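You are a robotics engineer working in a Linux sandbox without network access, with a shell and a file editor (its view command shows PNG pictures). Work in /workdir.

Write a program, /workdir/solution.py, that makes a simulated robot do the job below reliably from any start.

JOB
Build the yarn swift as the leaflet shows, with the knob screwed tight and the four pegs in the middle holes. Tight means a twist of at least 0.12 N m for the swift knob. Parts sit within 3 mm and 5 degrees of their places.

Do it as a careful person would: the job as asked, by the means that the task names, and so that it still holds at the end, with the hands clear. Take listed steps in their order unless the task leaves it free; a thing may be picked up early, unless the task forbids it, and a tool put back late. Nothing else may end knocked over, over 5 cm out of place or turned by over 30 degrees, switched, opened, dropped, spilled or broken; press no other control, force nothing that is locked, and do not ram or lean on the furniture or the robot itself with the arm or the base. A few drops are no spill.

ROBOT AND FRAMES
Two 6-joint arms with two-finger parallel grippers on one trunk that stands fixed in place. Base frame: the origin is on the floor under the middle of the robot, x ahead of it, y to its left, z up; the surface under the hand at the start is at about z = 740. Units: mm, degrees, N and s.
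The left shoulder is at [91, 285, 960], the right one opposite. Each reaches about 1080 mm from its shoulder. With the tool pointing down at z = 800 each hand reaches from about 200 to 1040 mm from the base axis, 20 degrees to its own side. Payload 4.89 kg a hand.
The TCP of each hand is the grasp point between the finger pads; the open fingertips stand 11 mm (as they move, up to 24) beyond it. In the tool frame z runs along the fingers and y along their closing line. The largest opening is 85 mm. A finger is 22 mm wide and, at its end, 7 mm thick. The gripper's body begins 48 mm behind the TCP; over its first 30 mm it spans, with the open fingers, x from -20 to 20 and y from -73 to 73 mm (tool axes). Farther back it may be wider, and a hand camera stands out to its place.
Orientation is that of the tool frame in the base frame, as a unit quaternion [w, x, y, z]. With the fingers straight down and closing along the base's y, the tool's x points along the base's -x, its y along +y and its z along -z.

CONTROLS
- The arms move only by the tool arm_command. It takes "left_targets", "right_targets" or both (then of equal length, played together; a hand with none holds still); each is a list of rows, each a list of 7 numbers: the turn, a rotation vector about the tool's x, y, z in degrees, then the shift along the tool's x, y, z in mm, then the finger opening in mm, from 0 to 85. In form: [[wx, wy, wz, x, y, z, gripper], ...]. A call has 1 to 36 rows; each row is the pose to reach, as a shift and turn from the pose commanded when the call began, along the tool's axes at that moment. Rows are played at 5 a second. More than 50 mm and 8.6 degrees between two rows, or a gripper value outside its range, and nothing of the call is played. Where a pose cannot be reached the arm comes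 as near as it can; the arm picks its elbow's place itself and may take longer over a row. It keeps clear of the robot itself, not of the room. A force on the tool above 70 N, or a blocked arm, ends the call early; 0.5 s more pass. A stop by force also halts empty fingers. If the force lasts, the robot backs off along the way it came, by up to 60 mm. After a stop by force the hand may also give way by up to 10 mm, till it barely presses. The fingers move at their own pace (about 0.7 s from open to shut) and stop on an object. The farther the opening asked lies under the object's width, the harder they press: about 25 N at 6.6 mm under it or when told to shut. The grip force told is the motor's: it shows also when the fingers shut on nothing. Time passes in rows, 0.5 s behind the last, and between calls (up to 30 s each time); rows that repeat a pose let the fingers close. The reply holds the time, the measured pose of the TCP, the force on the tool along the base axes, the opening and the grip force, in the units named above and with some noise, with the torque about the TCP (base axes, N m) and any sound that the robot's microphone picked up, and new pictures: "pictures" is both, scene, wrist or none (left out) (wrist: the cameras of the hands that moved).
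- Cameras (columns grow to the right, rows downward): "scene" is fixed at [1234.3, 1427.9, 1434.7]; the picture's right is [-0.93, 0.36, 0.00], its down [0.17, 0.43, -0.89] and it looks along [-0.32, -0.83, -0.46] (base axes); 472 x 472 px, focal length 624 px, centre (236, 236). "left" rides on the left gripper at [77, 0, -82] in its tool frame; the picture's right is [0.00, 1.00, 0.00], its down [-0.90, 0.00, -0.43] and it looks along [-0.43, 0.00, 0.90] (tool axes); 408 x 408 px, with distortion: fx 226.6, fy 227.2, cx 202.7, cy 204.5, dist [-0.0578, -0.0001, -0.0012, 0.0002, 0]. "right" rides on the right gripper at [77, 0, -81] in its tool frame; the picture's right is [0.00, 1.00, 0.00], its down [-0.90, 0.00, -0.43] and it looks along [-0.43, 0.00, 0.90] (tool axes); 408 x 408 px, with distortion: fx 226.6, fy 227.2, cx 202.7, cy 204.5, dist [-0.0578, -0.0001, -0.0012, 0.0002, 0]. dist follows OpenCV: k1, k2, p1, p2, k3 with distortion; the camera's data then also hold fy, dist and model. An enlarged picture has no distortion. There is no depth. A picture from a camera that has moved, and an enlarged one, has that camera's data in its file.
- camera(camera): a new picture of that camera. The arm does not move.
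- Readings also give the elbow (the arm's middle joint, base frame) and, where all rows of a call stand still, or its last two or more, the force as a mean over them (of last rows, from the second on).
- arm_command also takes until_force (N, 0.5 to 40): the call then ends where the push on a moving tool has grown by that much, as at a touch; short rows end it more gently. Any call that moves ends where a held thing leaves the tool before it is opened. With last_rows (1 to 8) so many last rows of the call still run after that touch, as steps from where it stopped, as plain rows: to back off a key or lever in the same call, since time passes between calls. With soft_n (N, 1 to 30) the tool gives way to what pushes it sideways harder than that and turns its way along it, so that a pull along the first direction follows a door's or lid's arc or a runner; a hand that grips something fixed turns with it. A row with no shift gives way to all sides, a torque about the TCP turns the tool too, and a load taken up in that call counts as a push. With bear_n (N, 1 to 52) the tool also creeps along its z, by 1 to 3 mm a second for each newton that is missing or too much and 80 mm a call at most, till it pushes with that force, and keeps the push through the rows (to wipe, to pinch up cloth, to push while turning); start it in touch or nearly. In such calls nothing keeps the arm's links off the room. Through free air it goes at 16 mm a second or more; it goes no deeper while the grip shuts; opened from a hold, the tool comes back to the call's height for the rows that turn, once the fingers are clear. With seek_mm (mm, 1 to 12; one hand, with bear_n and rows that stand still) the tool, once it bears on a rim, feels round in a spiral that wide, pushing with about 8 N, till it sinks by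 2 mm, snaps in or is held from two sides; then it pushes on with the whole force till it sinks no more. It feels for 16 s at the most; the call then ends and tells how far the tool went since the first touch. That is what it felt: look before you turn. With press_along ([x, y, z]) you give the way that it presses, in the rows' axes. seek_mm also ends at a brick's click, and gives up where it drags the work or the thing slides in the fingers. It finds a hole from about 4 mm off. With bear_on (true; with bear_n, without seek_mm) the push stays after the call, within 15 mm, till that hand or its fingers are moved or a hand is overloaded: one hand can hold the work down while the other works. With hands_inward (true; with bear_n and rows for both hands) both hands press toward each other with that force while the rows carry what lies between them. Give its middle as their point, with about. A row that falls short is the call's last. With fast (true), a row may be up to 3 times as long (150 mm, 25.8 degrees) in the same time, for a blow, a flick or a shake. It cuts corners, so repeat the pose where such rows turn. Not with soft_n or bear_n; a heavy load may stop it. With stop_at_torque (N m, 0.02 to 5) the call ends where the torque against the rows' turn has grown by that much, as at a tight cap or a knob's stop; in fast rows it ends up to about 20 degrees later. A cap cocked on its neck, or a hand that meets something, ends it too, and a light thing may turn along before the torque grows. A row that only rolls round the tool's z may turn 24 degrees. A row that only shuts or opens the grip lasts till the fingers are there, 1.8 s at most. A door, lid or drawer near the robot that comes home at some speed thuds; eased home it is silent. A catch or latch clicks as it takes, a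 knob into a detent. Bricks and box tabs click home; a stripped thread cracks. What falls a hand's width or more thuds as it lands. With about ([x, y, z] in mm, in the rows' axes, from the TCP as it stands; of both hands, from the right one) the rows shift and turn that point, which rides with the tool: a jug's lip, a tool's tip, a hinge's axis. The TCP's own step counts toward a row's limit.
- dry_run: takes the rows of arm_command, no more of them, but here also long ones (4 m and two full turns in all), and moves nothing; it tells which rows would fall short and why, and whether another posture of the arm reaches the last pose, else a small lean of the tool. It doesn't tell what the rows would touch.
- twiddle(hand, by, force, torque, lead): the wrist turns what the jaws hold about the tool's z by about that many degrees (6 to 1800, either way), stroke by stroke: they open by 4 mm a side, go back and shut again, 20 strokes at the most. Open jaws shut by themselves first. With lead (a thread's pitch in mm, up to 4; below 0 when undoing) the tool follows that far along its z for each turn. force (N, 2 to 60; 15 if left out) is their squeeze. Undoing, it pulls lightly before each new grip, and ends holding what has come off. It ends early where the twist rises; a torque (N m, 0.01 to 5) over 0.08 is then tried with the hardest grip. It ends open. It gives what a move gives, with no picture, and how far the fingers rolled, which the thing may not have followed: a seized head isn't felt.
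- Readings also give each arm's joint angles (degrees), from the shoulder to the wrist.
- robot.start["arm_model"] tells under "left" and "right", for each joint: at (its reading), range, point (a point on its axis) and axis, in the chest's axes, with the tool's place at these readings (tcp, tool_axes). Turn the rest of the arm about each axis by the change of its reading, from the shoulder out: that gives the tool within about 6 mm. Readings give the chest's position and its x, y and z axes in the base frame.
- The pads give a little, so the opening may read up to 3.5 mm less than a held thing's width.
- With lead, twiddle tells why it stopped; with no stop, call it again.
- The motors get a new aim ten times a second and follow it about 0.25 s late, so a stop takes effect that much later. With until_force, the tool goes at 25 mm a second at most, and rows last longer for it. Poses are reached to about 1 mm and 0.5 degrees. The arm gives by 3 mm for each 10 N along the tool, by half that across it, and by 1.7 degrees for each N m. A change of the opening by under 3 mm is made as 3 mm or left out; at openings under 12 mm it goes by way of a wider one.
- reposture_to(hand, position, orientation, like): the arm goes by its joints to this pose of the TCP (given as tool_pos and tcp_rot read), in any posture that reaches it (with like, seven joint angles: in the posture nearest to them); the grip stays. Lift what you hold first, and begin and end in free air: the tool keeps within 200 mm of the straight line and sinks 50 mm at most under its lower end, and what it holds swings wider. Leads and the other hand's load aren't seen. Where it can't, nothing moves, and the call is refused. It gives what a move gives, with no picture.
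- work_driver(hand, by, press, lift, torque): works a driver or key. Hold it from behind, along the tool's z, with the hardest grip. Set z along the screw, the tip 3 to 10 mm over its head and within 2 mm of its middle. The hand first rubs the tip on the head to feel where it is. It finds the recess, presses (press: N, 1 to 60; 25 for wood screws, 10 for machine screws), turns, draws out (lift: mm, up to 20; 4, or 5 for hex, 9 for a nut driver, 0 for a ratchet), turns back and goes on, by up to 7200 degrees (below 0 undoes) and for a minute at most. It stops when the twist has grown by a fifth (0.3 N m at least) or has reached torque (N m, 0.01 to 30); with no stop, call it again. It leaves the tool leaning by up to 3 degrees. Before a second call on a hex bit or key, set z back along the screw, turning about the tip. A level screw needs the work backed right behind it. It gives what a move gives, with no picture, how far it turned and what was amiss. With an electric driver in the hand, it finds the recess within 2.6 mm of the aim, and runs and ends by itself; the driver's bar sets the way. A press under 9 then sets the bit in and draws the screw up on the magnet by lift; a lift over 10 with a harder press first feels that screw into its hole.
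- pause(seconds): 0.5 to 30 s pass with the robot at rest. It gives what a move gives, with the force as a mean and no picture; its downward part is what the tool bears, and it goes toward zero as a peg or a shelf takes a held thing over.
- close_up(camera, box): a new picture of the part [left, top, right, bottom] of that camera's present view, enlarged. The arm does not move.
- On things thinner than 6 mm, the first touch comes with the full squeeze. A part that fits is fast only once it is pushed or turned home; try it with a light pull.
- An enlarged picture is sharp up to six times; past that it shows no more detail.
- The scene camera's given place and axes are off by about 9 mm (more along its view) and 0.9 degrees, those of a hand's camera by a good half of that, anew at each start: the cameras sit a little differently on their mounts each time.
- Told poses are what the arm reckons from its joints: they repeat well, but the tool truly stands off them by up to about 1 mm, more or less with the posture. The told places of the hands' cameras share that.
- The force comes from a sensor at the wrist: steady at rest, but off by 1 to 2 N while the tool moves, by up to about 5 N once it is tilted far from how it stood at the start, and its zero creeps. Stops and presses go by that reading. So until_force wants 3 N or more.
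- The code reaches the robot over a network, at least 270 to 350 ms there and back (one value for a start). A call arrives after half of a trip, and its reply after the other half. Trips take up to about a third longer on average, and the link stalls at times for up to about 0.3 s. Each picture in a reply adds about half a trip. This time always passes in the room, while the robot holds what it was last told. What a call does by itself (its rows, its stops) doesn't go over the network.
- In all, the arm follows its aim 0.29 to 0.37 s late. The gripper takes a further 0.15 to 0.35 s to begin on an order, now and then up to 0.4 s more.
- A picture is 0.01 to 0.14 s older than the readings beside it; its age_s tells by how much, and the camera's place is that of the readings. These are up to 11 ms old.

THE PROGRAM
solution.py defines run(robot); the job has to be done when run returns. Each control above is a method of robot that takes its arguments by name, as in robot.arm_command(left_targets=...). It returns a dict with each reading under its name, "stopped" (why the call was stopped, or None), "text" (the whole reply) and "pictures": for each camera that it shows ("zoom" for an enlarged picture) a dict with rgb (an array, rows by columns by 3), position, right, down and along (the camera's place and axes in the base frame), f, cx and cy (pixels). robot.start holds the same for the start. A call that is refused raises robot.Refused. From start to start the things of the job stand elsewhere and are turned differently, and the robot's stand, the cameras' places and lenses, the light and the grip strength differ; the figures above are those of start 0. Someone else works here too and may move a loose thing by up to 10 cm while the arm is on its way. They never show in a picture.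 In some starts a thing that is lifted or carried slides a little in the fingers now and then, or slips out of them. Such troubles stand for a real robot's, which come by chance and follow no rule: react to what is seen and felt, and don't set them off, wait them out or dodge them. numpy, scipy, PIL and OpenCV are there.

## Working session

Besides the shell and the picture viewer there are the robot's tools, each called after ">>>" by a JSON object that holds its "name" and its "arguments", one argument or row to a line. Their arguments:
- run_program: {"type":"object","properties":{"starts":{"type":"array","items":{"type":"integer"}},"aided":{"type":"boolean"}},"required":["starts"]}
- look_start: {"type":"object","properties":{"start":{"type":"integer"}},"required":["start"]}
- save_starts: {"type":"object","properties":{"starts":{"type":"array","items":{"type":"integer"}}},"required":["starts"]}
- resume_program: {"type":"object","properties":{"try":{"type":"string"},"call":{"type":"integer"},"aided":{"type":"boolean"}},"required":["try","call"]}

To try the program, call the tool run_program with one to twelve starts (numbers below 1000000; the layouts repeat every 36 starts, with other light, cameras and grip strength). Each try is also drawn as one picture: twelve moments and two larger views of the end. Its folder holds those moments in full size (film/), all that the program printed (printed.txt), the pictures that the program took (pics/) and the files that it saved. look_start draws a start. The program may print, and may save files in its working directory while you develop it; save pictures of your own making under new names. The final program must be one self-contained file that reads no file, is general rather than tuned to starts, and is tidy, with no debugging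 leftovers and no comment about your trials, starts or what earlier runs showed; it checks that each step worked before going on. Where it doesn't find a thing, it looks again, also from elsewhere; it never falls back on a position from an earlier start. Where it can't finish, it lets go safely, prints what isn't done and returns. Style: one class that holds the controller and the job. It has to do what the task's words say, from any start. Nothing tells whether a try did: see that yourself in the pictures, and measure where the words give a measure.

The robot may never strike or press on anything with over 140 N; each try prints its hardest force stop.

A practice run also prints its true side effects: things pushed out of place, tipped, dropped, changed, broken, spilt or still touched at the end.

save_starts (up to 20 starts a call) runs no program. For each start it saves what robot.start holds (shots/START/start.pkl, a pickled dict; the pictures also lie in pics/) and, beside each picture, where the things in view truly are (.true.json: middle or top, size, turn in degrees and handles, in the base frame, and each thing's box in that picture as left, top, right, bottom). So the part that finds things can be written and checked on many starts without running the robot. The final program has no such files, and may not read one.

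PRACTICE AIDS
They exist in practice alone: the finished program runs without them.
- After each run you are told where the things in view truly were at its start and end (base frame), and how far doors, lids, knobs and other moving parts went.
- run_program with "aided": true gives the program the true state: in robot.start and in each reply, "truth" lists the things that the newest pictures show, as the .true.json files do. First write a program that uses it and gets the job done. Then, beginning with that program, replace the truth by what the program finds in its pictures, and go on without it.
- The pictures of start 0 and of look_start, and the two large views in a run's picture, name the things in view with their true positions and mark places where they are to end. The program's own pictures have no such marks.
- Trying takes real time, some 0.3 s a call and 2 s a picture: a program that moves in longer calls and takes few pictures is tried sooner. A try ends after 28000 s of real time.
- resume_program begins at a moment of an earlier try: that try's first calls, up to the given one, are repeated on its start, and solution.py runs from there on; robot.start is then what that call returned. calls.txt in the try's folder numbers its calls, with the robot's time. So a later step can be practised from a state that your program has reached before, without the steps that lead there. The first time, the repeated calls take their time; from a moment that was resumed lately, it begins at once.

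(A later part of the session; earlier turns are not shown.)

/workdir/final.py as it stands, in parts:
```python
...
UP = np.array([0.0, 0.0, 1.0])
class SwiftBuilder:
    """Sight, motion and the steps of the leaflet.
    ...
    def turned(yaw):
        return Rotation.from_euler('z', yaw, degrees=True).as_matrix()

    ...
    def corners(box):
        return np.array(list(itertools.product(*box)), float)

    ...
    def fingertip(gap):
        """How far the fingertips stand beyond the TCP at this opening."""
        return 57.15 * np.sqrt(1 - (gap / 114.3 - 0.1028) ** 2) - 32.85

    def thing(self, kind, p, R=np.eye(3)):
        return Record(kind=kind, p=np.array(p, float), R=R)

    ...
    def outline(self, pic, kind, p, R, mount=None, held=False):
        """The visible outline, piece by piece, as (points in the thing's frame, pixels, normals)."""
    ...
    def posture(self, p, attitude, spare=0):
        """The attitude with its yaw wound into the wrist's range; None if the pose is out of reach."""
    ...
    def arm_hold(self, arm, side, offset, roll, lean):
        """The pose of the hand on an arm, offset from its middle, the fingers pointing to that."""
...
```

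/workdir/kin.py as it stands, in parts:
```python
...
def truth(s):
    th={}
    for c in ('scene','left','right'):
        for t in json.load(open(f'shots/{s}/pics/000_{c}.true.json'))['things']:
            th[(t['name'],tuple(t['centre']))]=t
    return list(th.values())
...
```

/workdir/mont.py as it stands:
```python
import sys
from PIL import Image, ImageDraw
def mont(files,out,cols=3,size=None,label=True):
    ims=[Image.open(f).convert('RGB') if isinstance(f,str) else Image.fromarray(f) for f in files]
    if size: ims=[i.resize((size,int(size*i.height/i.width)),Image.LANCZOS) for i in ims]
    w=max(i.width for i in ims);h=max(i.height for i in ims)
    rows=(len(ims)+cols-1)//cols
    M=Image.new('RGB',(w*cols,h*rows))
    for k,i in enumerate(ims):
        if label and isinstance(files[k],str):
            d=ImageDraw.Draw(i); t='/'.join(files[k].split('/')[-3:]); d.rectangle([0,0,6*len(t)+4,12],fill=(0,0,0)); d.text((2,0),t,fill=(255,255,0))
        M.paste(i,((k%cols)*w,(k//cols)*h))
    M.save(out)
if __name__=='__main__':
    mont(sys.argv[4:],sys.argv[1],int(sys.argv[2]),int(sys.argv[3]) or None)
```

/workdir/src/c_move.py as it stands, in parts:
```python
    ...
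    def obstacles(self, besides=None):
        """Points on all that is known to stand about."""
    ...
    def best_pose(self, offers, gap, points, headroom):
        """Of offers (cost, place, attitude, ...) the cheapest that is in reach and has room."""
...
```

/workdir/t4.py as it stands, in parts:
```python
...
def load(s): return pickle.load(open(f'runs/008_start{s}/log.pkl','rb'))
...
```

```bash
cd /workdir; sed -n 1,340p src/d_job.py
```

```text
    # ------------------------------------------------------------------ looking about

    def look_down(self, point, height=330, side=1):
        """A picture from straight over a point, or from as near to that as the arm gets."""
        point = np.r_[point[:2], self.table + height]
        inward = self.heading(self.bearing(self.shoulder - point))
        for pull in range(0, 900, 15):
            for twist in (135, 150):
                attitude = np.array([self.pan(point) + side * twist, 0, 25])
                eye = point + pull * inward + 0.2 * height * self.heading(attitude[0])
                p = eye - self.axes(attitude) @ [77, 0, -82]
                attitude = self.posture(p, attitude, 5)
                if attitude is not None:
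                    self.travel(p, attitude)
                    if not self.held:
                        self.set_fingers(85)
                    return self.look()
        raise RuntimeError('the arm cannot get over the table')

    def sweep(self):
        """Places from which the camera covers the table in front of the left arm."""
        rows = ((470, -25), (690, -8), (900, 8), (830, -28), (620, -48), (600, 22), (900, 28))
        return [self.shoulder + far * self.heading(way) for far, way in rows]

    def overviews(self, last=None, height=330):
        """Pictures over the place where a thing was last seen, then round it, then of the whole table."""
        if last is not None:
            yield self.look_down(last.p, height)
            yield self.look_down(last.p, height + 70, -1)
            for way in (0, 120, 240):
                yield self.look_down(last.p + 140 * self.heading(self.pan(last.p) + way + 60), 400)
        for point in self.sweep():
            yield self.look_down(point, 400)

    def take_stock(self, pic):
        """Notes the small parts that a picture shows. Returns the pegs among them."""
        for kind in ('bush', 'collar', 'knob'):
            if kind not in self.built:
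                for disc in self.spot_discs(pic, kind)[:1]:
                    if disc.match > 0.75:
                        self.loose[kind] = self.on_support(pic, disc, 15)
        found = [peg for peg in self.spot_pegs(pic) if not self.base or np.linalg.norm((peg.p - self.base.p)[:2]) > 90]
        found = [peg for peg in found if all(np.linalg.norm((peg.p - other.p)[:2]) > 45 for other in self.seated.values())]
        missed = [peg for peg in self.pegs if all(np.linalg.norm(peg.p - other.p) > 25 for other in found)]
        self.pegs = found + (missed if len(found) < 4 - len(self.seated) else [])
        return found

    def on_support(self, pic, thing, within):
        """The thing moved along its line of sight onto the nearest thing that it can lie on."""
        height = self.SIZE[thing.kind][2] * UP
        z = min((self.table + s for s in self.SUPPORTS), key=lambda z: abs(z - thing.p[2]))
        if abs(z - thing.p[2]) > within:
            return thing
        return self.thing(thing.kind, self.at_height(pic, thing.p + height, z + height[2]) - height, thing.R)

    def find_base(self):
        for pic in self.overviews(self.base):
            base = self.spot_base(pic)
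            if base:
                self.base = base
                return pic
        raise RuntimeError('the base is nowhere to be seen')

    def find_swift(self):
        """Finds the base again, with the arms that are on it. Returns the picture."""
        if 'lower arm' not in self.built:
            return self.find_base()
        for pic in self.overviews(self.base, 290):
            arms = [arm for arm in self.spot_arms(pic, self.table + 46) if arm.p[2] > self.table + 38]
            if arms:
                self.note_arms(arms)
                return pic
        raise RuntimeError('the swift is nowhere to be seen')

    def note_arms(self, arms):
        """Takes new sightings of the arms on the spindle, and moves all else on the swift with them."""
        shift = np.mean([arm.p for arm in arms], 0) - self.base.p
        shift[2], turn = 0, 0
        for kind in (kind for kind in self.ARMS if kind in self.built):
            old = self.built[kind]
            turns = [(self.bearing(old.R.T @ arm.R[:, 0]) + 90) % 180 - 90 for arm in arms]
            least = min(turns, key=abs)
            if abs(least) < 45 or 'upper arm' not in self.built:
                turn = least
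            elif not turn:
                turn = least - 90 * np.sign(least)
            old.R = self.turned(turn) @ old.R
        for thing in (self.base, *self.built.values()):
            thing.p = thing.p + shift
        for hole, peg in self.seated.items():
            peg.p = self.hole(*hole) + self.SHOULDER * UP

    def hole(self, kind, side):
        """The mouth of an arm's middle hole."""
        arm = self.built[kind]
        return arm.p + arm.R @ [135 * side, 0, 18]

    def note_leaflet(self, pic):
        """Marks the leaflet, which leans back from its foot, as something to keep clear of."""
        ground = self.ground(pic)
        paper = ground.pale & (np.linalg.norm(ground.grid - self.base.p, axis=2) > 100)
        paper = ndimage.binary_opening(ndimage.binary_fill_holes(ndimage.binary_closing(paper, iterations=3)), iterations=5)
        for thing in self.pegs + list(self.loose.values()):
            labels = ndimage.label(paper)[0]
            near = np.linalg.norm((ground.grid - thing.p)[..., :2], axis=2) < 30
            paper &= ~np.isin(labels, labels[near])
        rise = np.minimum(1.5 * 3 * ndimage.distance_transform_edt(~ground.bare), 260)
        self.leaflet = (ground.grid + rise[..., None] * UP)[::4, ::4][paper[::4, ::4]]

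    # ------------------------------------------------------------------ step 1: bearings

    def get_bearings(self):
        """Clears the right hand away, finds the parts, and sights the camera in on the base."""
        self.park_right_hand()
        self.mount = np.zeros(6)
        survey = []
        for point in self.sweep():
            survey.append(self.look_down(point, 400))
            self.base = self.spot_base(survey[-1]) or self.base
            self.take_stock(survey[-1])
            if self.base and len(survey) >= 3:
                break
        if not self.base:
            raise RuntimeError('the base is nowhere to be seen')
        self.sight_in()
        for pic in survey:
            self.take_stock(pic)
            for arm in self.spot_arms(pic, self.table + 9):
                self.loose.setdefault('lower arm', self.thing('lower arm', arm.p, arm.R))
        self.note_leaflet(self.look_down(self.base.p, 400))

    def park_right_hand(self):
        w, x, y, z = self.reading['right_tcp_rot']
        goal = self.shoulder * [1, -1, 1] + [320, 0, 120]
        shift = Rotation.from_quat([x, y, z, w]).inv().apply(goal - self.reading['right_tool_pos'])
        count = int(np.linalg.norm(shift) / 40) + 1
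        if count > 1:
            rows = [[0, 0, 0, *map(float, shift * k / count), 85] for k in range(1, count + 1)]
            self.reading = self.robot.arm_command(right_targets=rows)

    def sight_in(self):
        """Works out how the camera sits on its mount from five views of base and spindle."""
        views, points = [], self.obstacles()
        pan = self.pan(self.base.p)
        for back, height, yaw, lean in ((0, 130, 150, 30), (25, 200, 80, 0), (0, 120, 0, 0),
                                        (45, 160, -70, 0), (60, 190, 20, -20)):
            offers = [(more + abs(turn), self.base.p + (height + more) * UP - (back + more) * self.heading(pan),
                       (pan + yaw + turn, 0, lean)) for more in (0, 20, 40, 60) for turn in (0, -20, 20)]
            choice = self.best_pose(offers, 85, points, 0)
            if choice:
                self.travel(*choice)
                pic = self.look()
                views += [(pic, 'base'), (self.enlarge(pic, self.base.p + 76 * UP, 24), 'spindle')]
        base = self.fit(views[::2], self.base, (20, 20, 3, 0, 0, 0), 35, calibrate=True)
        self.mount = base.mount
        base = self.fit(views, base, (5, 5, 3, 0, 0, 0), 2.5, calibrate=True)
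        if len(views) < 8 or base.match < 0.55 or abs(base.p[2] - self.table) > 12:
            raise RuntimeError('the views of the base do not agree')
        self.mount, self.table, self.base = base.mount, base.p[2], self.thing('base', base.p)

    # ------------------------------------------------------------------ fetching parts

    def fetch_disc(self, kind):
        """Finds the bush, collar or knob and picks it up."""
        _, width, height = self.SIZE[kind]
        disc, first = self.find_disc(kind)
        offers = []
        for yaw, lean in itertools.product(range(0, 360, 10), (0, 15, 30)):
            along = self.axes((yaw, 0, lean))[:, 2]
            sink = 1.5 + max(height - 16, 0) + 11 * np.sin(np.radians(lean))
            p = disc.p + sink * UP - self.fingertip(width) * along + 0.35 * height * along * [1, 1, 0]
            offers.append((2 * lean, p, (yaw, 0, lean)))
        choice = self.best_pose(offers, width + 16, self.obstacles(disc), 45)
        if not choice:
            raise RuntimeError(f'the hand cannot get at the {kind}')
        p, attitude = choice
        self.set_fingers(width + 16)
        self.travel(p + 45 * UP, attitude)
        close = self.enlarge(self.look(), disc.p + height * UP, width / 2 + 12)
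        near = self.fit([(close, kind)], disc, (5, 5, 3, 0, 0, 0), 10)
        if near.match < 0.7:
            raise RuntimeError(f'the {kind} is no longer where it was')
        both = self.fit([(first, kind), (close, kind)], near, (5, 5, 5, 0, 0, 0), 2)
        near = self.on_support(close, both if both.match > 0.6 else near, 3)
        near = self.fit([(close, kind)], near, (2, 2, 0, 0, 0, 0), 2)
        self.take(near, p + near.p - disc.p, attitude)
        self.lift(35, pace=15, rest=0)

    def find_disc(self, kind):
        _, width, height = self.SIZE[kind]
        for pic in self.overviews(self.loose.get(kind)):
            for disc in self.spot_discs(pic, kind):
                close = self.enlarge(pic, disc.p + height * UP, width)
                disc = self.fit([(close, kind)], disc, (5, 5, 10, 0, 0, 0), 4)
                if disc.match > 0.78 and -12 < disc.p[2] - self.table < 85:
                    self.take_stock(pic)
                    self.loose[kind] = self.on_support(close, disc, 6)
                    return self.loose[kind], close
        raise RuntimeError(f'the {kind} is nowhere to be seen')

    def find_arm(self, kind):
        """Notes the loose arms. Returns the one asked for, and the picture that showed it."""
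        for pic in self.overviews(self.loose.get(kind), 380):
            seen = {}
            for arm in self.spot_arms(pic, self.table + 9):
                if arm.p[2] < self.table + 38:
                    arm.kind = self.notch_side(pic, arm)
                    seen[arm.kind] = self.on_support(pic, arm, 4.5)
            self.loose.update((name, arm) for name, arm in seen.items() if name not in self.built)
            if kind in seen:
                return seen[kind], pic
        raise RuntimeError(f'the {kind} is nowhere to be seen')

    def arm_hold(self, arm, side, offset, roll, lean):
        """The pose of the hand on an arm, offset from its middle, the fingers pointing to that."""
        way = side * arm.R[:, 0]
        attitude = np.array([self.bearing(way) + 180, roll, lean])
        R = self.axes(attitude)
        sink = -(self.corners([(-11, 11), (-30, 30), [self.fingertip(32)]]) @ R[2]).min()
        middle = arm.p + 9 * UP - offset * way
        return middle + R[:, 2] * (sink - 7.5) / R[2, 2], attitude

    def best_arm_hold(self, arm, offsets, rolls, points, headroom):
        offers = [(offset / 8 + abs(roll) + abs(lean - 30), *self.arm_hold(arm, side, offset, roll, lean),
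                   (side, offset, roll, lean))
                  for side, offset, roll, lean in itertools.product((1, -1), offsets, rolls, (30, 35))]
        return self.best_pose(offers, 46, points, headroom)

    def take_arm(self, arm, hold):
        p, attitude, manner = hold
        self.set_fingers(46)
        self.travel(p + 45 * UP, attitude)
        near = self.fit([(self.look(), arm.kind)], arm, (5, 5, 0.2, 0, 0, 2), 10)
        if near.pieces < 3:
            raise RuntimeError(f'the {arm.kind} is no longer where it was')
        p, exact = self.arm_hold(near, *manner)
        self.take(near, p, attitude + (exact - attitude + 180) % 360 - 180)

    def fetch_arm(self, kind):
        """Picks an arm up beside its notch, having brought it nearer first if that is out of reach."""
        for _ in range(4):
            arm, pic = self.find_arm(kind)
            hold = self.best_arm_hold(arm, [34], [0], self.obstacles(arm), 45)
            if hold:
                self.take_arm(arm, hold)
                self.lift(40, pace=12, rest=0)
                return
            place = self.nearer_place(arm, self.ground(pic))
            other = self.loose.get(self.ARMS[kind == 'lower arm'])
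            if other and self.arm_distance(place, other) < 25:
                self.shift_arm(other, self.free_place(other, place))
            else:
                self.shift_arm(arm, place)
        raise RuntimeError(f'the {kind} cannot be brought into reach')

    def arm_distance(self, arm, other):
        edges = other.p + self.corners([np.linspace(-190, 190, 39), (-16, 16), [9]]) @ other.R.T
        return self.box_distance((edges - arm.p) @ arm.R, ((-190, 190), (-16, 16), (-99, 99)))

    def shifted(self, arm, across, along):
        """The arm moved toward the robot, across its length and along it."""
        toward = np.sign(arm.R.T @ (self.shoulder - arm.p))
        return self.thing(arm.kind, arm.p + arm.R @ ([along, across, 0] * toward), arm.R)

    def nearer_place(self, arm, ground):
        """The nearest place on the same surface where the arm can be taken by its middle."""
        on_board = arm.p[2] > self.table + 4
        surface = ground.grid[ground.covered if on_board else ground.bare]
        for across, along in sorted(itertools.product(range(0, 161, 10), range(0, 101, 10)), key=np.linalg.norm):
            place = self.shifted(arm, across, along)
            if not any(self.posture(*self.arm_hold(place, side, 34, 0, 30), spare=22) is not None for side in (1, -1)):
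                continue
            under = abs((surface - place.p) @ place.R)
            if not across or ((under[:, 0] < 60) & (under[:, 1] < 20)).sum() > 0.85 * 120 * 40 / 9:
                return place
        raise RuntimeError(f'the {arm.kind} cannot be brought into reach')

    def free_place(self, arm, wanted):
        """Bare table where an arm can wait, in reach and out of the way of the place wanted."""
        ground = self.ground(self.look_down((arm.p + self.base.p) / 2, 420))
        covered, bare = ground.grid[ground.covered], ground.grid[ground.bare]
        best = None
        for across, along, turn in itertools.product(range(50, 241, 8), range(-60, 81, 20), (-12, -6, 0, 6, 12)):
            place = self.shifted(arm, across, along)
            place.p[2], place.R = self.table, self.turned(turn) @ arm.R
            if not any(self.posture(*self.arm_hold(place, side, 34, 0, 30), spare=22) is not None for side in (1, -1)):
                continue
            local = (covered - place.p) @ place.R
            room = min(self.box_distance(local, ((-190, 190), (-16, 16), (-9, 9))),
                       self.box_distance(local, ((-95, 95), (-34, 34), (-9, 9))), self.arm_distance(place, wanted) - 25)
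            from_base = abs(place.R[:, 1] @ (self.base.p - place.p))
            worth = 5 * min(room, 14) + 0.3 * min(from_base, 200) - 0.05 * abs(along) - 0.3 * abs(turn)
            if room > 2 and (best is None or worth > best[0]):
                under = abs((bare - place.p) @ place.R)
                if ((under[:, 0] < 80) & (under[:, 1] < 16)).sum() > 0.85 * 160 * 32 / 9:
                    best = worth, place
        if not best:
            raise RuntimeError(f'there is no room to lay the {arm.kind} aside')
        return best[1]

    def shift_arm(self, arm, place):
        """Carries an arm to a place; one that can only be held by its end is slid there."""
        points = self.obstacles(arm)
        hold = self.best_arm_hold(arm, (34, 55, 75), (0, -4, 4, -8, 8), points, 45)
        if hold:
            self.take_arm(arm, hold)
            self.lift(30, pace=12, rest=0)
            self.put_down(place.p, [hold[1][0] + self.bearing(arm.R.T @ place.R[:, 0])])
            return
        hold = self.best_arm_hold(arm, (75, 110, 150), range(-24, 25, 4), points, 45)
        if not hold:
            raise RuntimeError(f'the {arm.kind} is out of reach')
        self.take_arm(arm, hold)
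        self.move(self.pose()[0] + (place.p - arm.p) * [1, 1, 0] + 0.5 * UP, pace=5, until_force=12)
        arm = self.release()
        self.loose[arm.kind] = self.thing(arm.kind, np.r_[arm.p[:2], place.p[2]], self.turned(self.bearing(arm.R[:, 0])))

    # ------------------------------------------------------------------ steps 2 to 6: the spindle

    def check_load(self, pic):
        """Measures how the load lies in the fingers now, for it may have slid."""
        load = self.in_hand()
        _, width, height = self.SIZE[load.kind]
        if load.kind in self.ARMS:
            seen = self.fit([(pic, load.kind)], load, (5, 0.5, 3, 0, 3, 0.3), 10, held=True)
            sure = seen.pieces >= 2
        else:
            views = [(self.enlarge(pic, load.p + height * UP, width / 2 + 10), load.kind)]
            seen = self.fit(views, load, (1, 0.5, 1, 0, 0, 0), 8, held=True)
            if seen.match < 0.7:
                tilted = self.fit(views, seen, (4, 0.5, 4, 1, 8, 0), 8, held=True)
                seen = tilted if tilted.match > seen.match + 0.1 else seen
            sure = seen.match > 0.5
        if sure:
            self.note_in_hand(seen)

    def check_spindle(self, pic):
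        """Measures the spindle's place from close by. False if the swift is not where it was."""
        if 'lower arm' in self.built:
```

```bash
cd /workdir; sed -n 340,670p src/d_job.py; cat src/e_run.py src/z_dev.py mk.sh
```

```text
        if 'lower arm' in self.built:
            arms = [self.fit([(pic, 'arm')], self.built[kind], (5, 5, 0.3, 0, 0, 3), 12)
                    for kind in self.ARMS if kind in self.built]
            arm = max(arms, key=lambda arm: arm.pieces)
            if arm.pieces < 3:
                return False
            self.note_arms([arm])
        else:
            base = self.fit([(pic, 'base')], self.base, (5, 5, 0, 0, 0, 0), 12)
            if base.match < 0.5:
                return False
            self.base.p = base.p
        close = self.enlarge(pic, self.base.p + 76 * UP, 15)
        tip = self.fit([(close, 'spindle')], self.base, (1, 1, 0, 0, 0, 0), 2)
        if tip.match > 0.7:
            self.base.p = tip.p
        return True

    def line_up(self, yaws):
        """Brings the load to just over the spindle's tip; yaws() gives the ways the hand may face."""
        aside = [0, 30, 0] if self.held.kind in self.ARMS else [-25, 0, 0]
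        hover = 45 if self.held.kind in self.ARMS else 28
        for _ in range(3):
            tip = self.base.p + self.SPINDLE * UP
            offers = [(cost, *self.carrying(tip - 15 * UP, yaw)) for cost, yaw in yaws()]
            choice = self.best_pose(offers, self.gap(), self.obstacles(self.base), hover + 15)
            if not choice:
                raise RuntimeError('the hand cannot get over the spindle')
            p, attitude = choice
            self.travel(p + (hover + 15) * UP + self.axes(attitude) @ aside, attitude)
            pic = self.look()
            self.check_load(pic)
            if self.check_spindle(pic):
                yaw = attitude[0]
                if self.held.kind == 'upper arm':
                    yaw = self.attitude()[0] + self.bearing(self.in_hand().R.T @ self.built['lower arm'].R[:, 0]) % 180 - 90
                p, attitude = self.carrying(self.base.p + (self.SPINDLE + 3) * UP, yaw)
                self.move(p + 12 * UP, attitude, pace=20, rest=0)
                self.settle(p, attitude)
                return
            self.find_swift()
        raise RuntimeError('the spindle cannot be made out')

    def slide_on(self):
        """Lowers the load down the spindle, feeling for the bore if it lands on the tip, and lets go."""
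        kind = self.held.kind
        seat = self.table + self.SEAT[kind]
        on_tip = self.table + self.SPINDLE - (9 if kind == 'upper arm' else 0)
        self.lift(seat - 3 - self.in_hand().p[2], pace=2.5, until_force=4)
        if self.in_hand().p[2] > on_tip - 4:
            down = [float(x) for x in -self.pose()[1][2]]
            self.command(np.zeros((8, 6)), bear_n=5, seek_mm=3, press_along=down)
        if self.in_hand().p[2] > seat + 2:
            self.lift(seat - 3 - self.in_hand().p[2], pace=2.5, until_force=7)
        if self.in_hand().p[2] > seat + 4:
            raise RuntimeError(f'the {kind} does not go down the spindle')
        thing = self.release()
        self.base.p = np.r_[thing.p[:2], self.table]

    def height_on_spindle(self, kind):
        """From over the spindle: how far the bush, collar or knob stands off its seat; None if unseen."""
        _, width, height = self.SIZE[kind]
        seat = self.thing(kind, self.base.p + self.SEAT[kind] * UP)
        close = self.enlarge(self.look(), seat.p + height * UP, width / 2 + 12)
        seen = self.fit([(close, kind)], seat, (0.1, 0.1, 8, 0, 0, 0), 8)
        return seen.p[2] - seat.p[2] if seen.match > 0.5 else None

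    def along_arms(self):
        """The ways the hand can face so that its camera sees holes on both sides."""
        if 'upper arm' not in self.built:
            return [(0, yaw) for yaw in range(0, 360, 15)]
        return [(0, self.bearing(self.built['upper arm'].R[:, 0]) + yaw) for yaw in range(0, 360, 90)]

    def go_over_spindle(self, height):
        offers = [(0, self.base.p + height * UP, (yaw, 0, 0)) for _, yaw in self.along_arms()]
        choice = self.best_pose(offers, 60, self.obstacles(), 0)
        if not choice:
            raise RuntimeError('the hand cannot get over the spindle')
        self.travel(*choice)
        if not self.check_spindle(self.look()):
            raise RuntimeError('the spindle cannot be made out')

    def fit_disc(self, kind, again):
        """Steps 2 and 5: the bush or the collar goes on the spindle."""
        off = None
        if again and not self.held:
            self.find_swift()
            self.go_over_spindle(140)
            off = self.height_on_spindle(kind)
        if off is None or abs(off) > 2.5:
            if not self.held:
                self.fetch_disc(kind)
            self.line_up(self.along_arms)
            self.slide_on()
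            off = self.height_on_spindle(kind)
        if off is None or abs(off) > 2.5:
            self.loose[kind] = self.thing(kind, self.base.p)
            raise RuntimeError(f'the {kind} is not on its seat')
        self.loose.pop(kind, None)
        self.built[kind] = self.thing(kind, self.base.p + self.SEAT[kind] * UP)

    def arm_ways(self):
        """The ways the hand may face with an arm. The first arm leaves room for the cross and its mate."""
        if 'lower arm' in self.built:
            return [(0, self.bearing(self.built['lower arm'].R[:, 1]) + yaw) for yaw in (0, 180)]
        others, ways = self.obstacles(self.base), []
        others = others[np.linalg.norm((others - self.base.p)[:, :2], axis=1) > 30]
        mate = self.loose.get('upper arm')
        for yaw in range(0, 360, 5):
            arm = self.thing('lower arm', self.base.p + self.SEAT['lower arm'] * UP, self.turned(yaw))
            local = (others - arm.p) @ arm.R
            room = min(self.box_distance(local, ((-190, 190), (-16, 16), (0, 130))),
                       self.box_distance(local, ((-16, 16), (-190, 190), (0, 130))))
            beside = self.arm_distance(arm, mate) if mate else 99
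            ways.append((max(27 - room, 0) + max(15 - room, 0) + 0.5 * max(60 - beside, 0) + 2 * max(20 - beside, 0), yaw))
        return ways

    def arm_is_on(self, kind):
        """Looks whether the arm lies on its seat, and notes it if so."""
        pic = self.look_down(self.base.p, 290)
        seat = self.table + self.SEAT[kind]
        arms = [arm for arm in self.spot_arms(pic, seat) if abs(arm.p[2] - seat) < 4]
        if kind == 'upper arm':
            if len(arms) != 2 or np.linalg.norm(arms[0].p - arms[1].p) > 4 or abs(arms[0].R[:, 0] @ arms[1].R[:, 0]) > 0.06:
                return False
            self.note_arms(arms)
            arm = min(arms, key=lambda arm: abs(arm.R[:, 0] @ self.built['lower arm'].R[:, 0]))
        else:
            if len(arms) != 1:
                return False
            arm = arms[0]
            self.base.p = np.r_[arm.p[:2], self.table]
            self.built['bush'].p = self.base.p + self.SEAT['bush'] * UP
        self.loose.pop(kind, None)
        self.built[kind] = self.thing(kind, np.r_[self.base.p[:2], seat], arm.R)
        return True

    def fit_arm(self, kind, again):
        """Steps 3 and 4: the arm with its notch up, then the other one crosswise into it."""
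        if again and not self.held:
            self.find_swift()
            if self.arm_is_on(kind):
                return
        if not self.held:
            self.fetch_arm(kind)
        self.line_up(self.arm_ways)
        self.slide_on()
        if not self.arm_is_on(kind):
            raise RuntimeError(f'the {kind} is not on its seat')

    def start_knob(self):
        """Turns the knob on to its thread without letting go, and tries it with a light pull."""
        pan = self.pan(self.base.p)
        self.line_up(lambda: [way for way in self.along_arms() if 58 < (way[1] - pan) % 360 < 160])
        self.lift(-12, pace=1, until_force=4)
        self.command([[0, 0, 15 * k, 0, 0, 0] for k in range(1, 15)], bear_n=4)
        if not self.lift(6, pace=0.7, until_force=3):
            raise RuntimeError('the knob has not caught its thread')

    def screw_knob(self, again):
        """Step 6: the knob is started on the thread and turned till it is tight."""
        off = None
        if again and not self.held:
            self.find_swift()
            self.go_over_spindle(160)
            off = self.height_on_spindle('knob')
        if off is not None and off < 8:
            self.set_fingers(48)
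            attitude = self.attitude() * [1, 0, 0]
            p = self.base.p + (self.SEAT['knob'] + off + 7.5 + self.fingertip(32)) * UP
            self.take(self.thing('knob', self.base.p + (self.SEAT['knob'] + off) * UP), p, attitude)
        else:
            if not self.held:
                self.fetch_disc('knob')
            self.start_knob()
        self.held, tight = None, False
        for _ in range(5):
            self.reading = self.robot.twiddle(hand='left', by=1800, lead=self.PITCH, torque=self.TIGHT)
            self.opening = self.gap()
            if self.reading['stopped']:
                tight = 'torque asked' in self.reading['stopped']
                break
        self.lift(45, pace=20)
        off = self.height_on_spindle('knob')
        if not tight or off is None or off > 2.5:
            self.loose['knob'] = self.thing('knob', self.base.p)
            raise RuntimeError('the knob is not screwed tight')
        self.loose.pop('knob', None)
        self.built['knob'] = self.thing('knob', self.base.p + self.SEAT['knob'] * UP)

    # ------------------------------------------------------------------ step 7: the pegs

    def peg_lean(self, hole):
        """The least lean, camera underneath, with which the hand can stand a peg in this hole."""
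        ball, points = hole + self.SHOULDER * UP, self.obstacles()
        for lean in (0, -8, -16, -24, -30, -36):
            offers = [(0, ball - 6 * self.axes((yaw, 0, lean))[:, 2], (yaw, 0, lean)) for yaw in range(0, 360, 15)]
            choice = self.best_pose(offers, 33, points, 75)
            if choice and self.clearance(*choice, 33, points) > 8:
                return lean
        raise RuntimeError('a peg hole is out of reach')

    def fetch_peg(self, lean):
        """Takes a peg by its ball and draws it out of the board."""
        last = self.thing('peg', np.mean([peg.p for peg in self.pegs], 0)) if self.pegs else self.loose.get('peg')
        for pic in self.overviews(last, 360):
            pegs = sorted(self.take_stock(pic), key=lambda peg: np.linalg.norm(peg.p - self.base.p))
            if pegs:
                break
        else:
            raise RuntimeError('no peg is to be seen')
        for peg in pegs:
            offers = [(0, peg.p - 6 * self.axes((yaw, 0, lean))[:, 2], (yaw, 0, lean)) for yaw in range(0, 360, 10)]
            choice = self.best_pose(offers, 38, self.obstacles(peg), 60)
            if choice:
                break
        else:
            raise RuntimeError('the hand cannot get at a peg')
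        p, attitude = choice
        self.set_fingers(38)
        self.travel(p + 45 * UP, attitude)
        close = self.enlarge(self.look(), peg.p - 35 * UP, 50)
        near = self.fit([(close, 'seated peg')], peg, (5, 5, 0.3, 1, 1, 0), 10)
        if near.match < 0.6:
            self.pegs = [other for other in self.pegs if other is not peg]
            raise RuntimeError('the peg is no longer where it was')
        self.take(near, p + near.p - peg.p, attitude)
        self.pegs = [other for other in self.pegs if other is not peg]
        if self.lift(24, pace=4, until_force=10):
            raise RuntimeError('the peg does not come out of its board')

    def aim_peg(self, hole):
        """Brings the peg's tip to just over the hole, measuring both in one close-up."""
        for _ in range(3):
            offers = [(0, *self.carrying(self.hole(*hole) + self.SHOULDER * UP, yaw)) for yaw in range(0, 360, 10)]
            choice = self.best_pose(offers, 33, self.obstacles(), 45)
            if not choice:
                raise RuntimeError('the hand cannot get over the peg hole')
            p, attitude = choice
            self.travel(p + 42 * UP, attitude)
            pic, load = self.look(), self.in_hand()
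            close = self.enlarge(pic, self.hole(*hole) + 12 * UP, 52)
            peg = self.fit([(pic, 'peg'), (close, 'peg')], load, (2, 0.3, 2, 2, 2, 0), 6, held=True)
            if peg.match > 0.5:
                self.note_in_hand(peg)
            arm = self.built[hole[0]]
            seen = self.fit([(close, 'arm')], arm, (2, 2, 0.3, 0, 0, 3), 12)
            if seen.pieces >= 2:
                mouth = seen.p + seen.R @ [135 * hole[1], 0, 18]
                self.settle(*self.carrying(mouth + (self.TIP + 4) * UP, attitude[0]))
                return mouth
            self.find_swift()
        raise RuntimeError('the peg hole cannot be made out')

    def peg_stands(self, pic, hole):
        """Looks whether a peg stands fully in the hole, and notes it if so."""
        goal = self.thing('peg', self.hole(*hole) + self.SHOULDER * UP)
        close = self.enlarge(pic, goal.p - 40 * UP, 60)
        peg = self.fit([(close, 'seated peg')], goal, (3, 3, 3, 2, 2, 0), 8)
        foot = peg.p - self.SHOULDER * peg.R[:, 2]
        if peg.match > 0.6 and np.linalg.norm(foot - self.hole(*hole)) < 6 and peg.R[2, 2] > 0.995:
            self.seated[hole] = goal
            return True
        self.seated.pop(hole, None)
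        return False

    def fit_peg(self, hole, again):
        """Step 7, for one of the middle holes."""
        if again and not self.held and self.peg_stands(self.find_swift(), hole):
            return
        if not self.held:
            self.fetch_peg(self.peg_lean(self.hole(*hole)))
        mouth = self.aim_peg(hole)
        self.lift(-22, pace=2, until_force=3)
        if self.in_hand().p[2] > mouth[2] + self.SHOULDER + 3:
            raise RuntimeError('the peg does not go into its hole')
        self.release(50)
        if not self.peg_stands(self.look(), hole):
            raise RuntimeError('the peg does not stand in its hole')

    def next_hole(self):
        """The empty middle hole that lies farthest off, so that no peg stands in the hand's way."""
        empty = [hole for hole in itertools.product(self.ARMS, (1, -1)) if hole not in self.seated]
        return max(empty, key=lambda hole: np.linalg.norm(self.hole(*hole) - self.shoulder))

    # ------------------------------------------------------------------ the job

    def attempt(self, name, step):
        """Runs a step, and again after trouble. True once it has worked."""
        for count in range(self.TRIES):
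            try:
                if count:
                    self.draw_back()
                step(count > 0)
                print(f'done: {name}')
                return True
            except (RuntimeError, self.robot.Refused) as trouble:
                print(f'{name}: {trouble}')
        return False

    def draw_back(self):
        """Rises clear of whatever the hand was at."""
        if not self.held and self.gap() < 10:
            self.set_fingers(30)
        height = self.table + (130 if not self.held or self.held.kind != 'peg' else 215) - self.pose()[0][2]
        if height > 0:
            self.lift(height, pace=4, until_force=10)

    def build(self):
        steps = [('finding the parts', lambda again: self.get_bearings()),
                 ('bush on the spindle', lambda again: self.fit_disc('bush', again)),
                 ('lower arm on the spindle', lambda again: self.fit_arm('lower arm', again)),
                 ('upper arm crosswise', lambda again: self.fit_arm('upper arm', again)),
                 ('collar on the spindle', lambda again: self.fit_disc('collar', again)),
                 ('knob screwed tight', self.screw_knob)]
        steps += [(f'peg {n} in a middle hole', lambda again: self.fit_peg(self.next_hole(), again)) for n in range(1, 5)]
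        for index, (name, step) in enumerate(steps):
            if not self.attempt(name, step):
                print('not done:', '; '.join(name for name, _ in steps[index:]))
                break
        else:
            print('The swift is built.')
        self.look_down(self.base.p, 400)


def run(robot):
    SwiftBuilder(robot).build()

import pickle, traceback, sys, inspect
class Dev(SwiftBuilder):
    def __init__(self, robot):
        super().__init__(robot); self.pics=[]; self.fits=[]; self.out=open('dev.txt','w')
    def say(self,*a):
        print('%6.1f'%self.reading['time'],*a,file=self.out); self.out.flush()
    def prepared(self,pic):
        p=super().prepared(pic); p['id']=len(self.pics); p['who']=sys._getframe(2).f_code.co_name; p['t']=self.reading['time']; self.pics.append({k:v for k,v in p.items() if k!='smooth'}); return p
    def fit(self,views,thing,spread,slack,**kw):
        r=super().fit(views,thing,spread,slack,**kw); f=sys._getframe(1); who=f.f_code.co_name
        if who=='<listcomp>': who=f.f_back.f_code.co_name
        self.fits.append(dict(who=who,views=[(p['id'],k) for p,k in views],thing=self.thing(thing.kind,thing.p,thing.R),spread=spread,slack=slack,kw=kw,res=self.thing(r.kind,r.p,r.R),match=r.match,mount=self.mount.copy(),table=self.table))
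        if not who.startswith('spot_'): self.say('fit#%d'%(len(self.fits)-1),who,[(p['id'],k) for p,k in views][:2],'m%.2f n%d'%(r.match,r.pieces),r.p.round(1),'d',(thing.R.T@(r.p-thing.p)).round(1),Rotation.from_matrix(thing.R.T@r.R).as_rotvec(degrees=True).round(1))
        return r
    def command(self,rows,**o):
        try: return super().command(rows,**o)
        finally:
            r=self.reading; f=sys._getframe(1); names=[]
            while f and len(names)<4:
                if f.f_code.co_name not in('move','lift','<lambda>'): names.append(f.f_code.co_name)
                f=f.f_back
            extra=[l[:110] for l in r['text'].split('\n') if l and not l.startswith(('left_','right_','time','chest','left joints allow','right joints allow')) and 'as was asked' not in l]
            self.say('cmd','<'.join(names[:3]),r['left_tool_pos'],self.attitude().round(0),'g',r['left_finger_gap'],'F',r['left_force'],o or '','TOUCH' if r['stopped'] else '',('load %s'%self.in_hand().p.round(1)) if self.held else '',extra or '')
    def attempt(self,name,step):
        self.say('=====',name)
        def st(again):
            try: step(again)
            except Exception as e: self.say('!!!!!',repr(e)); raise
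        return super().attempt(name,st)
def run(robot):
    b=Dev(robot); import builtins; real=builtins.print
    globals()['print']=lambda *a,**k: None if (not k and str(a[0]).startswith('done')) else real(*a,**k)
    try: b.build()
    except Exception: real(traceback.format_exc()[-900:])
    finally:
        for p in b.pics:
            p['rgb']=cv2.imencode('.png',np.ascontiguousarray(p['rgb']))[1]
        pickle.dump(dict(pics=b.pics,fits=b.fits,mount=b.mount,table=b.table),open('dev.pkl','wb'))
#!/bin/bash
cd /workdir; cat src/a_head.py src/b_sight.py src/c_move.py src/d_job.py src/e_run.py > final.py
if [ "$1" = final ]; then cp final.py solution.py; else cat final.py src/z_dev.py > solution.py; fi
python3 -m py_compile solution.py && wc -l final.py
```

View /workdir/start0/pics/000_scene.png

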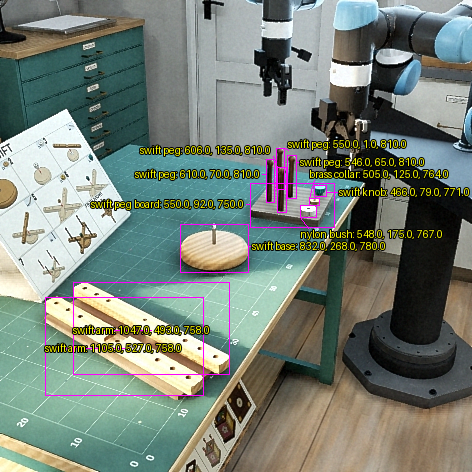

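```bash
cd /workdir; cat t4.py | head -60; ls shots/0 shots/0/pics; python3 -c "
import json;d=json.load(open('shots/0/pics/000_scene.true.json'));print(json.dumps(d)[:1500])"
```

```text
import pickle,sys,time,glob
src=open('src/a_head.py').read()+open('src/b_sight.py').read()+'''
    def pose(self): return self._pose
    def gap(self): return self._gap
'''
exec(src)
from mont import mont
S=[0,1,3,4,5,6,7,9,12,14,18,19]
def mk():
    b=SwiftBuilder(); b.mount=np.zeros(6); b.table=740.; b.held=None; return b
def prep(b,l):
    b._pose=l['pose']; b._gap=l.get('gap',85); return b.prepared(l['pic'])
def load(s): return pickle.load(open(f'runs/008_start{s}/log.pkl','rb'))
def tr(L,n): return [t for t in L[0]['truth'] if t['name']==n]
def draw(b,pic,kind,t,im=None,held=False,k=1):
    im=cv2.resize(pic['rgb'],None,fx=k,fy=k,interpolation=cv2.INTER_CUBIC) if im is None else im
    for _,uv,_ in b.outline(pic,kind,t.p,t.R,held=held):
        for u,v in ((uv+.5)*k-.5).round().astype(int): im[v,u]=(255,0,255)
    return im
if __name__=='__main__':
  old=pickle.load(open('tmp/cals2.pkl','rb')); out={}
  for s in S:
    L=load(s); b=mk(); t0=time.time(); B=np.array(tr(L,'swift base')[0]['centre'][:2])
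    r=[b.spot_base(prep(b,l)) for l in L[1:4]]
    base=[x for x in r if x][0]
    views=[(prep(b,l),l['tag']) for l in L if l['tag'] in('base','spindle')]
    f=b.fit([v for v in views if v[1]=='base'],base,(20,20,3,0,0,0),35,calibrate=True); b.mount=f.mount; m1=f.match
    f=b.fit(views,f,(5,5,3,0,0,0),2.5,calibrate=True); b.mount=f.mount
    out[s]=f
    print(s,[None if x is None else int(np.linalg.norm(x.p[:2]-B)) for x in r],round(m1,2),round(f.match,2),(f.mount-old[s][:6]).round(2),(f.p-[*old[s][6:8],740]).round(2),round(time.time()-t0,1))
  pickle.dump(out,open('tmp/cals3.pkl','wb'))
shots/0:
pics
start.pkl

shots/0/pics:
000_left.json
000_left.png
000_left.true.json
000_right.json
000_right.png
000_right.true.json
000_scene.json
000_scene.png
000_scene.true.json
{"time_s": 0.0, "things": [{"name": "swift base", "centre": [832.0, 268.0, 780.0], "size": [152.0, 152.0, 81.0], "yaw": -156.0, "tilt": 0, "foot_top_z": [740.0, 821.0], "box": [180, 224, 248, 272]}, {"name": "nylon bush", "centre": [548.0, 175.0, 767.0], "size": [40.0, 40.0, 14.0], "yaw": -131.0, "tilt": 0, "foot_top_z": [760.0, 774.0], "box": [300, 205, 316, 217]}, {"name": "swift arm", "centre": [1105.0, 527.0, 758.0], "size": [380.0, 32.0, 18.0], "yaw": -60.0, "tilt": 0, "foot_top_z": [749.0, 767.0], "box": [45, 297, 203, 395]}, {"name": "swift arm", "centre": [1047.0, 493.0, 758.0], "size": [380.0, 32.0, 18.0], "yaw": -60.0, "tilt": 180, "foot_top_z": [749.0, 767.0], "box": [73, 282, 229, 374]}, {"name": "brass collar", "centre": [505.0, 125.0, 764.0], "size": [26.0, 26.0, 9.0], "yaw": -131.0, "tilt": 0, "foot_top_z": [760.0, 769.0], "box": [309, 198, 319, 205]}, {"name": "swift peg", "centre": [606.0, 135.0, 810.0], "size": [19.0, 19.0, 131.0], "yaw": -131.0, "tilt": 0, "foot_top_z": [744.0, 875.0],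 "box": [277, 167, 286, 212]}, {"name": "swift peg", "centre": [610.0, 70.0, 810.0], "size": [19.0, 19.0, 131.0], "yaw": -131.0, "tilt": 0, "foot_top_z": [744.0, 875.0], "box": [266, 159, 274, 202]}, {"name": "swift peg", "centre": [546.0, 65.0, 810.0], "size": [19.0, 19.0, 131.0], "yaw": -131.0, "tilt": 0, "foot_top_z": [744.0, 875.0], "box": [287, 155, 296, 198]}, {"name": "swift peg", "centre": [550.0, 1.0, 810.0], "size": [19.0, 19.0, 131.0], "yaw": -131.0, "tilt": 0, "foo
```

```bash
cd /workdir; cat > off.py <<'EOF'
"""offline harness: a builder without robot"""
import pickle,json,sys
exec(open('final.py').read())
from mont import mont
def mk(s=0):
    st=pickle.load(open(f'shots/{s}/start.pkl','rb'))
    return SwiftBuilder(Record(start=st))
def things(s):
    out={}
    for c in('scene','left','right'):
        for t in json.load(open(f'shots/{s}/pics/000_{c}.true.json'))['things']:
            out[(t['name'],tuple(t['centre']))]=t
    return list(out.values())
def dev(run):
    d=pickle.load(open(f'runs/{run}/dev.pkl','rb')); b=mk(); b.mount=d['mount']; b.table=d['table']
    for p in d['pics']:
        p['rgb']=cv2.imdecode(p['rgb'],1); p['smooth']=cv2.GaussianBlur(p['rgb'].astype(np.float32),(0,0),0.8)
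    return b,d
def draw(b,pic,kind,t,im=None,held=False,k=1,col=(255,0,255)):
    im=cv2.resize(pic['rgb'],None,fx=k,fy=k,interpolation=cv2.INTER_CUBIC) if im is None else im
    for _,uv,_ in b.outline(pic,kind,t.p,t.R,held=held):
        for u,v in ((uv+.5)*k-.5).round().astype(int):
            if 0<=v<im.shape[0] and 0<=u<im.shape[1]: im[v,u]=col
    return im
def fitpic(b,d,i):
    f=d['fits'][i]; b.mount=f['mount']; out=[]
    for pid,kind in f['views']:
        p=d['pics'][pid]; im=draw(b,p,kind,f['thing'],held=f['kw'].get('held',False),col=(0,255,255))
        im=draw(b,p,kind,f['res'],im,held=f['kw'].get('held',False))
        cv2.putText(im,f"#{i} p{pid} {kind} {f['match']:.2f}",(3,14),0,0.5,(255,255,0),1); out.append(im)
    return out
EOF
cat > t10.py <<'EOF'
from off import *
for s in range(20):
    b=mk(s); a=[t for t in things(s) if t['name']=='swift arm' and t['tilt']==0][0]
    arm=b.thing('lower arm',[*a['centre'][:2],749],b.turned(a['yaw']))
    row=[]
    for off in (75,110,150,170):
        r=[]
        for lean in (30,40,50):
            for roll in range(0,40,2):
                if any(b.posture(*b.arm_hold(arm,sd,off,sg*roll,lean)) is not None and b.posture(b.arm_hold(arm,sd,off,sg*roll,lean)[0]+45*UP,b.arm_hold(arm,sd,off,sg*roll,lean)[1]) is not None for sd in(1,-1) for sg in (1,-1)): break
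            r.append(roll)
        row.append(r)
    print(s,a['centre'][:2],a['yaw'],row)
EOF
python3 t10.py; cat mont.py
```

```text
0 [1105.0, 527.0] -60.0 [[18, 18, 18], [16, 16, 16], [14, 14, 14], [14, 12, 14]]
1 [1114.0, 479.0] -49.0 [[8, 4, 0], [4, 0, 0], [0, 0, 0], [0, 0, 0]]
2 [1060.0, 554.0] -61.0 [[10, 8, 8], [8, 8, 8], [8, 6, 8], [8, 6, 8]]
3 [1113.0, 487.0] -53.0 [[12, 8, 6], [8, 4, 2], [4, 0, 0], [2, 0, 0]]
4 [1109.0, 540.0] -36.0 [[0, 0, 0], [0, 0, 0], [0, 0, 0], [0, 0, 0]]
5 [1095.0, 545.0] -43.0 [[2, 0, 0], [0, 0, 0], [0, 0, 0], [0, 0, 0]]
6 [1074.0, 489.0] -54.0 [[2, 0, 0], [0, 0, 0], [0, 0, 0], [0, 0, 0]]
7 [1059.0, 493.0] -54.0 [[0, 0, 0], [0, 0, 0], [0, 0, 0], [0, 0, 0]]
8 [1055.0, 600.0] -57.0 [[10, 8, 8], [8, 6, 6], [6, 6, 6], [6, 6, 6]]
9 [1019.0, 611.0] -59.0 [[4, 2, 2], [2, 2, 2], [2, 2, 2], [2, 2, 2]]
10 [1062.0, 546.0] -64.0 [[12, 12, 14], [12, 12, 12], [10, 12, 12], [10, 12, 14]]
11 [1114.0, 498.0] -51.0 [[12, 8, 6], [8, 4, 0], [4, 0, 0], [2, 0, 0]]
12 [1014.0, 625.0] -45.0 [[0, 0, 0], [0, 0, 0], [0, 0, 0], [0, 0, 0]]
13 [1041.0, 549.0] -51.0 [[0, 0, 0], [0, 0, 0], [0, 0, 0], [0, 0, 0]]
14 [1076.0, 493.0] -39.0 [[0, 0, 0], [0, 0, 0], [0, 0, 0], [0, 0, 0]]
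15 [1104.0, 528.0] -49.0 [[10, 4, 2], [4, 0, 0], [0, 0, 0], [0, 0, 0]]
16 [1099.0, 526.0] -52.0 [[10, 6, 4], [6, 4, 0], [2, 0, 0], [2, 0, 0]]
17 [1009.0, 655.0] -49.0 [[0, 0, 0], [0, 0, 0], [0, 0, 0], [0, 0, 0]]
18 [1089.0, 501.0] -37.0 [[0, 0, 0], [0, 0, 0], [0, 0, 0], [0, 0, 0]]
19 [1067.0, 505.0] -53.0 [[0, 0, 0], [0, 0, 0], [0, 0, 0], [0, 0, 0]]
import sys
from PIL import Image, ImageDraw
def mont(files,out,cols=3,size=None,label=True):
    ims=[Image.open(f).convert('RGB') if isinstance(f,str) else Image.fromarray(f) for f in files]
    if size: ims=[i.resize((size,int(size*i.height/i.width)),Image.LANCZOS) for i in ims]
    w=max(i.width for i in ims);h=max(i.height for i in ims)
    rows=(len(ims)+cols-1)//cols
    M=Image.new('RGB',(w*cols,h*rows))
    for k,i in enumerate(ims):
        if label and isinstance(files[k],str):
            d=ImageDraw.Draw(i); t='/'.join(files[k].split('/')[-3:]); d.rectangle([0,0,6*len(t)+4,12],fill=(0,0,0)); d.text((2,0),t,fill=(255,255,0))
        M.paste(i,((k%cols)*w,(k//cols)*h))
    M.save(out)
if __name__=='__main__':
    mont(sys.argv[4:],sys.argv[1],int(sys.argv[2]),int(sys.argv[3]) or None)
```

```bash
cd /workdir; cat > ed.py <<'EOF'
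def sub(f,a,b):
    p='/workdir/src/'+f; s=open(p).read(); assert s.count(a)==1,(s.count(a),a); open(p,'w').write(s.replace(a,b))
def func(f,name,new):
    import re
    p='/workdir/src/'+f; s=open(p).read()
    m=re.search(r'(    @staticmethod\n)?    def '+name+r'\(.*?(?=\n\n    (?:def |@|# ---)|\n*\Z)',s,re.S); assert m,name
    new=new.strip('\n')
    if new: s=s[:m.start()]+new+s[m.end():]
    else: s=s[:m.start()]+s[m.end():].lstrip('\n')
    open(p,'w').write(s)
EOF
python3 - <<'EOF'
from ed import *
sub('d_job.py',"""        sink = -(self.corners([(-11, 11), (-30, 30), [self.fingertip(32)]]) @ R[2]).min()
        middle = arm.p + 9 * UP - offset * way
        return middle + R[:, 2] * (sink - 7.5) / R[2, 2], attitude""",
"""        tips = np.vstack([self.corners([(-11, 11), (-gap / 2 - 7, gap / 2 + 7), [self.fingertip(gap)]])
                          for gap in (32, 46)])
        rise = -(tips @ R[2]).min() - 8
        return arm.p + 9 * UP - offset * way + R[:, 2] * rise / R[2, 2], attitude""")
func('d_job.py','best_arm_hold','''
    def best_arm_hold(self, arm, offsets, rolls, leans):
        manners = itertools.product((1, -1), offsets, rolls, leans)
        offers = [(m[1] / 15 + 2 * abs(m[2]) + (m[3] - 30) / 3, *self.arm_hold(arm, *m), m) for m in manners]
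        return self.best_pose(offers, 46, self.obstacles(arm), 45)
''')
sub('d_job.py',"self.best_arm_hold(arm, [34], [0], self.obstacles(arm), 45)","self.best_arm_hold(arm, [34], [0], (30, 35))")
sub('d_job.py',"""        points = self.obstacles(arm)
        hold = self.best_arm_hold(arm, (34, 55, 75), (0, -4, 4, -8, 8), points, 45)""","""        hold = self.best_arm_hold(arm, (34, 55, 75), range(-8, 9, 2), (30, 35))""")
sub('d_job.py',"self.best_arm_hold(arm, (75, 110, 150), range(-24, 25, 4), points, 45)","self.best_arm_hold(arm, (75, 110, 150, 170), range(-20, 21, 2), (30, 40))")
sub('d_job.py',"+ 0.5 * UP, pace=5, until_force=12)","+ UP, pace=5, until_force=12)")
EOF
./mk.sh
```

```text
1348 final.py
```

>>> {"name": "run_program", "arguments": {
  "starts": [0,7]
}}

```text
start 0: the program ran to its end; ended at 316 s after 171 calls; force stops 0; side effects: swift arm1 is still touched; picture: runs/020_start0/film.png
truly, at the start (base frame, mm): swift base middle [832.0, 268.0, 780.0], turned -156.0 degrees; nylon bush middle [548.0, 175.0, 767.0], turned -131.0 degrees; swift arm middle [1105.0, 527.0, 758.0], turned -60.0 degrees; swift arm middle [1047.0, 493.0, 758.0], turned -60.0 degrees; brass collar middle [505.0, 125.0, 764.0], turned -131.0 degrees; swift peg middle [606.0, 135.0, 810.0], turned -131.0 degrees; swift peg middle [610.0, 70.0, 810.0], turned -131.0 degrees; swift peg middle [546.0, 65.0, 810.0], turned -131.0 degrees; swift peg middle [550.0, 1.0, 810.0], turned -131.0 degrees; swift knob middle [466.0, 79.0, 771.0], turned -131.0 degrees; swift peg board middle [550.0, 92.0, 750.0], turned -131.0 degrees
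truly, at the end (base frame, mm): swift base middle [833.0, 267.0, 780.0], turned -156.0 degrees; nylon bush middle [833.0, 268.0, 779.0], turned -139.0 degrees; swift arm middle [832.0, 267.0, 795.0], turned -61.0 degrees; swift arm middle [782.0, 319.0, 1011.0], turned -46.0 degrees; brass collar middle [505.0, 125.0, 764.0], turned -131.0 degrees; swift peg middle [606.0, 135.0, 810.0], turned -131.0 degrees; swift peg middle [610.0, 70.0, 810.0], turned -131.0 degrees; swift peg middle [546.0, 65.0, 810.0], turned -131.0 degrees; swift peg middle [550.0, 1.0, 810.0], turned -131.0 degrees; swift knob middle [466.0, 79.0, 771.0], turned -131.0 degrees; swift peg board middle [550.0, 92.0, 750.0], turned -131.0 degrees
lower arm on the spindle: the lower arm does not go down the spindle
upper arm crosswise: the hand does not get where it should
upper arm crosswise: the hand does not get where it should
upper arm crosswise: the hand does not get where it should
upper arm crosswise: the hand does not get where it should
upper arm crosswise: the hand does not get where it should
not done: upper arm crosswise; collar on the spindle; knob screwed tight; peg 1 in a middle hole; peg 2 in a middle hole; peg 3 in a middle hole; peg 4 in a middle hole

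start 7: the program ran to its end; ended at 694 s after 284 calls; force stops 0; side effects: none; picture: runs/020_start7/film.png
truly, at the start (base frame, mm): swift base middle [830.0, 288.0, 780.0], turned -133.0 degrees; nylon bush middle [653.0, 166.0, 767.0], turned -168.0 degrees; swift arm middle [1059.0, 493.0, 758.0], turned -54.0 degrees; swift arm middle [1004.0, 453.0, 758.0], turned -54.0 degrees; brass collar middle [589.0, 153.0, 764.0], turned -168.0 degrees; swift peg middle [675.0, 99.0, 810.0], turned -168.0 degrees; swift peg middle [639.0, 46.0, 810.0], turned -168.0 degrees; swift peg middle [585.0, 80.0, 810.0], turned -168.0 degrees; swift peg middle [549.0, 27.0, 810.0], turned -168.0 degrees; swift knob middle [530.0, 140.0, 771.0], turned -168.0 degrees; swift peg board middle [604.0, 100.0, 750.0], turned -168.0 degrees
truly, at the end (base frame, mm): swift base middle [830.0, 288.0, 780.0], turned -143.0 degrees; nylon bush middle [830.0, 288.0, 779.0], turned 175.0 degrees; swift arm middle [830.0, 288.0, 795.0], turned -61.0 degrees; swift arm middle [830.0, 288.0, 795.0], turned 29.0 degrees; brass collar middle [830.0, 288.0, 808.0], turned -165.0 degrees; swift peg middle [947.0, 354.0, 854.0], turned 179.0 degrees; swift peg middle [896.0, 171.0, 853.0], turned -168.0 degrees; swift peg middle [764.0, 406.0, 853.0], turned -169.0 degrees; swift peg middle [712.0, 221.0, 854.0], turned -169.0 degrees; swift knob middle [830.0, 288.0, 825.0], turned 92.0 degrees; swift peg board middle [604.0, 100.0, 750.0], turned -168.0 degrees; swift arm board middle [1032.0, 473.0, 745.0], turned -144.0 degrees
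collar on the spindle: the collar has left the fingers
peg 1 in a middle hole: the peg does not stand in its hole
The swift is built.
```

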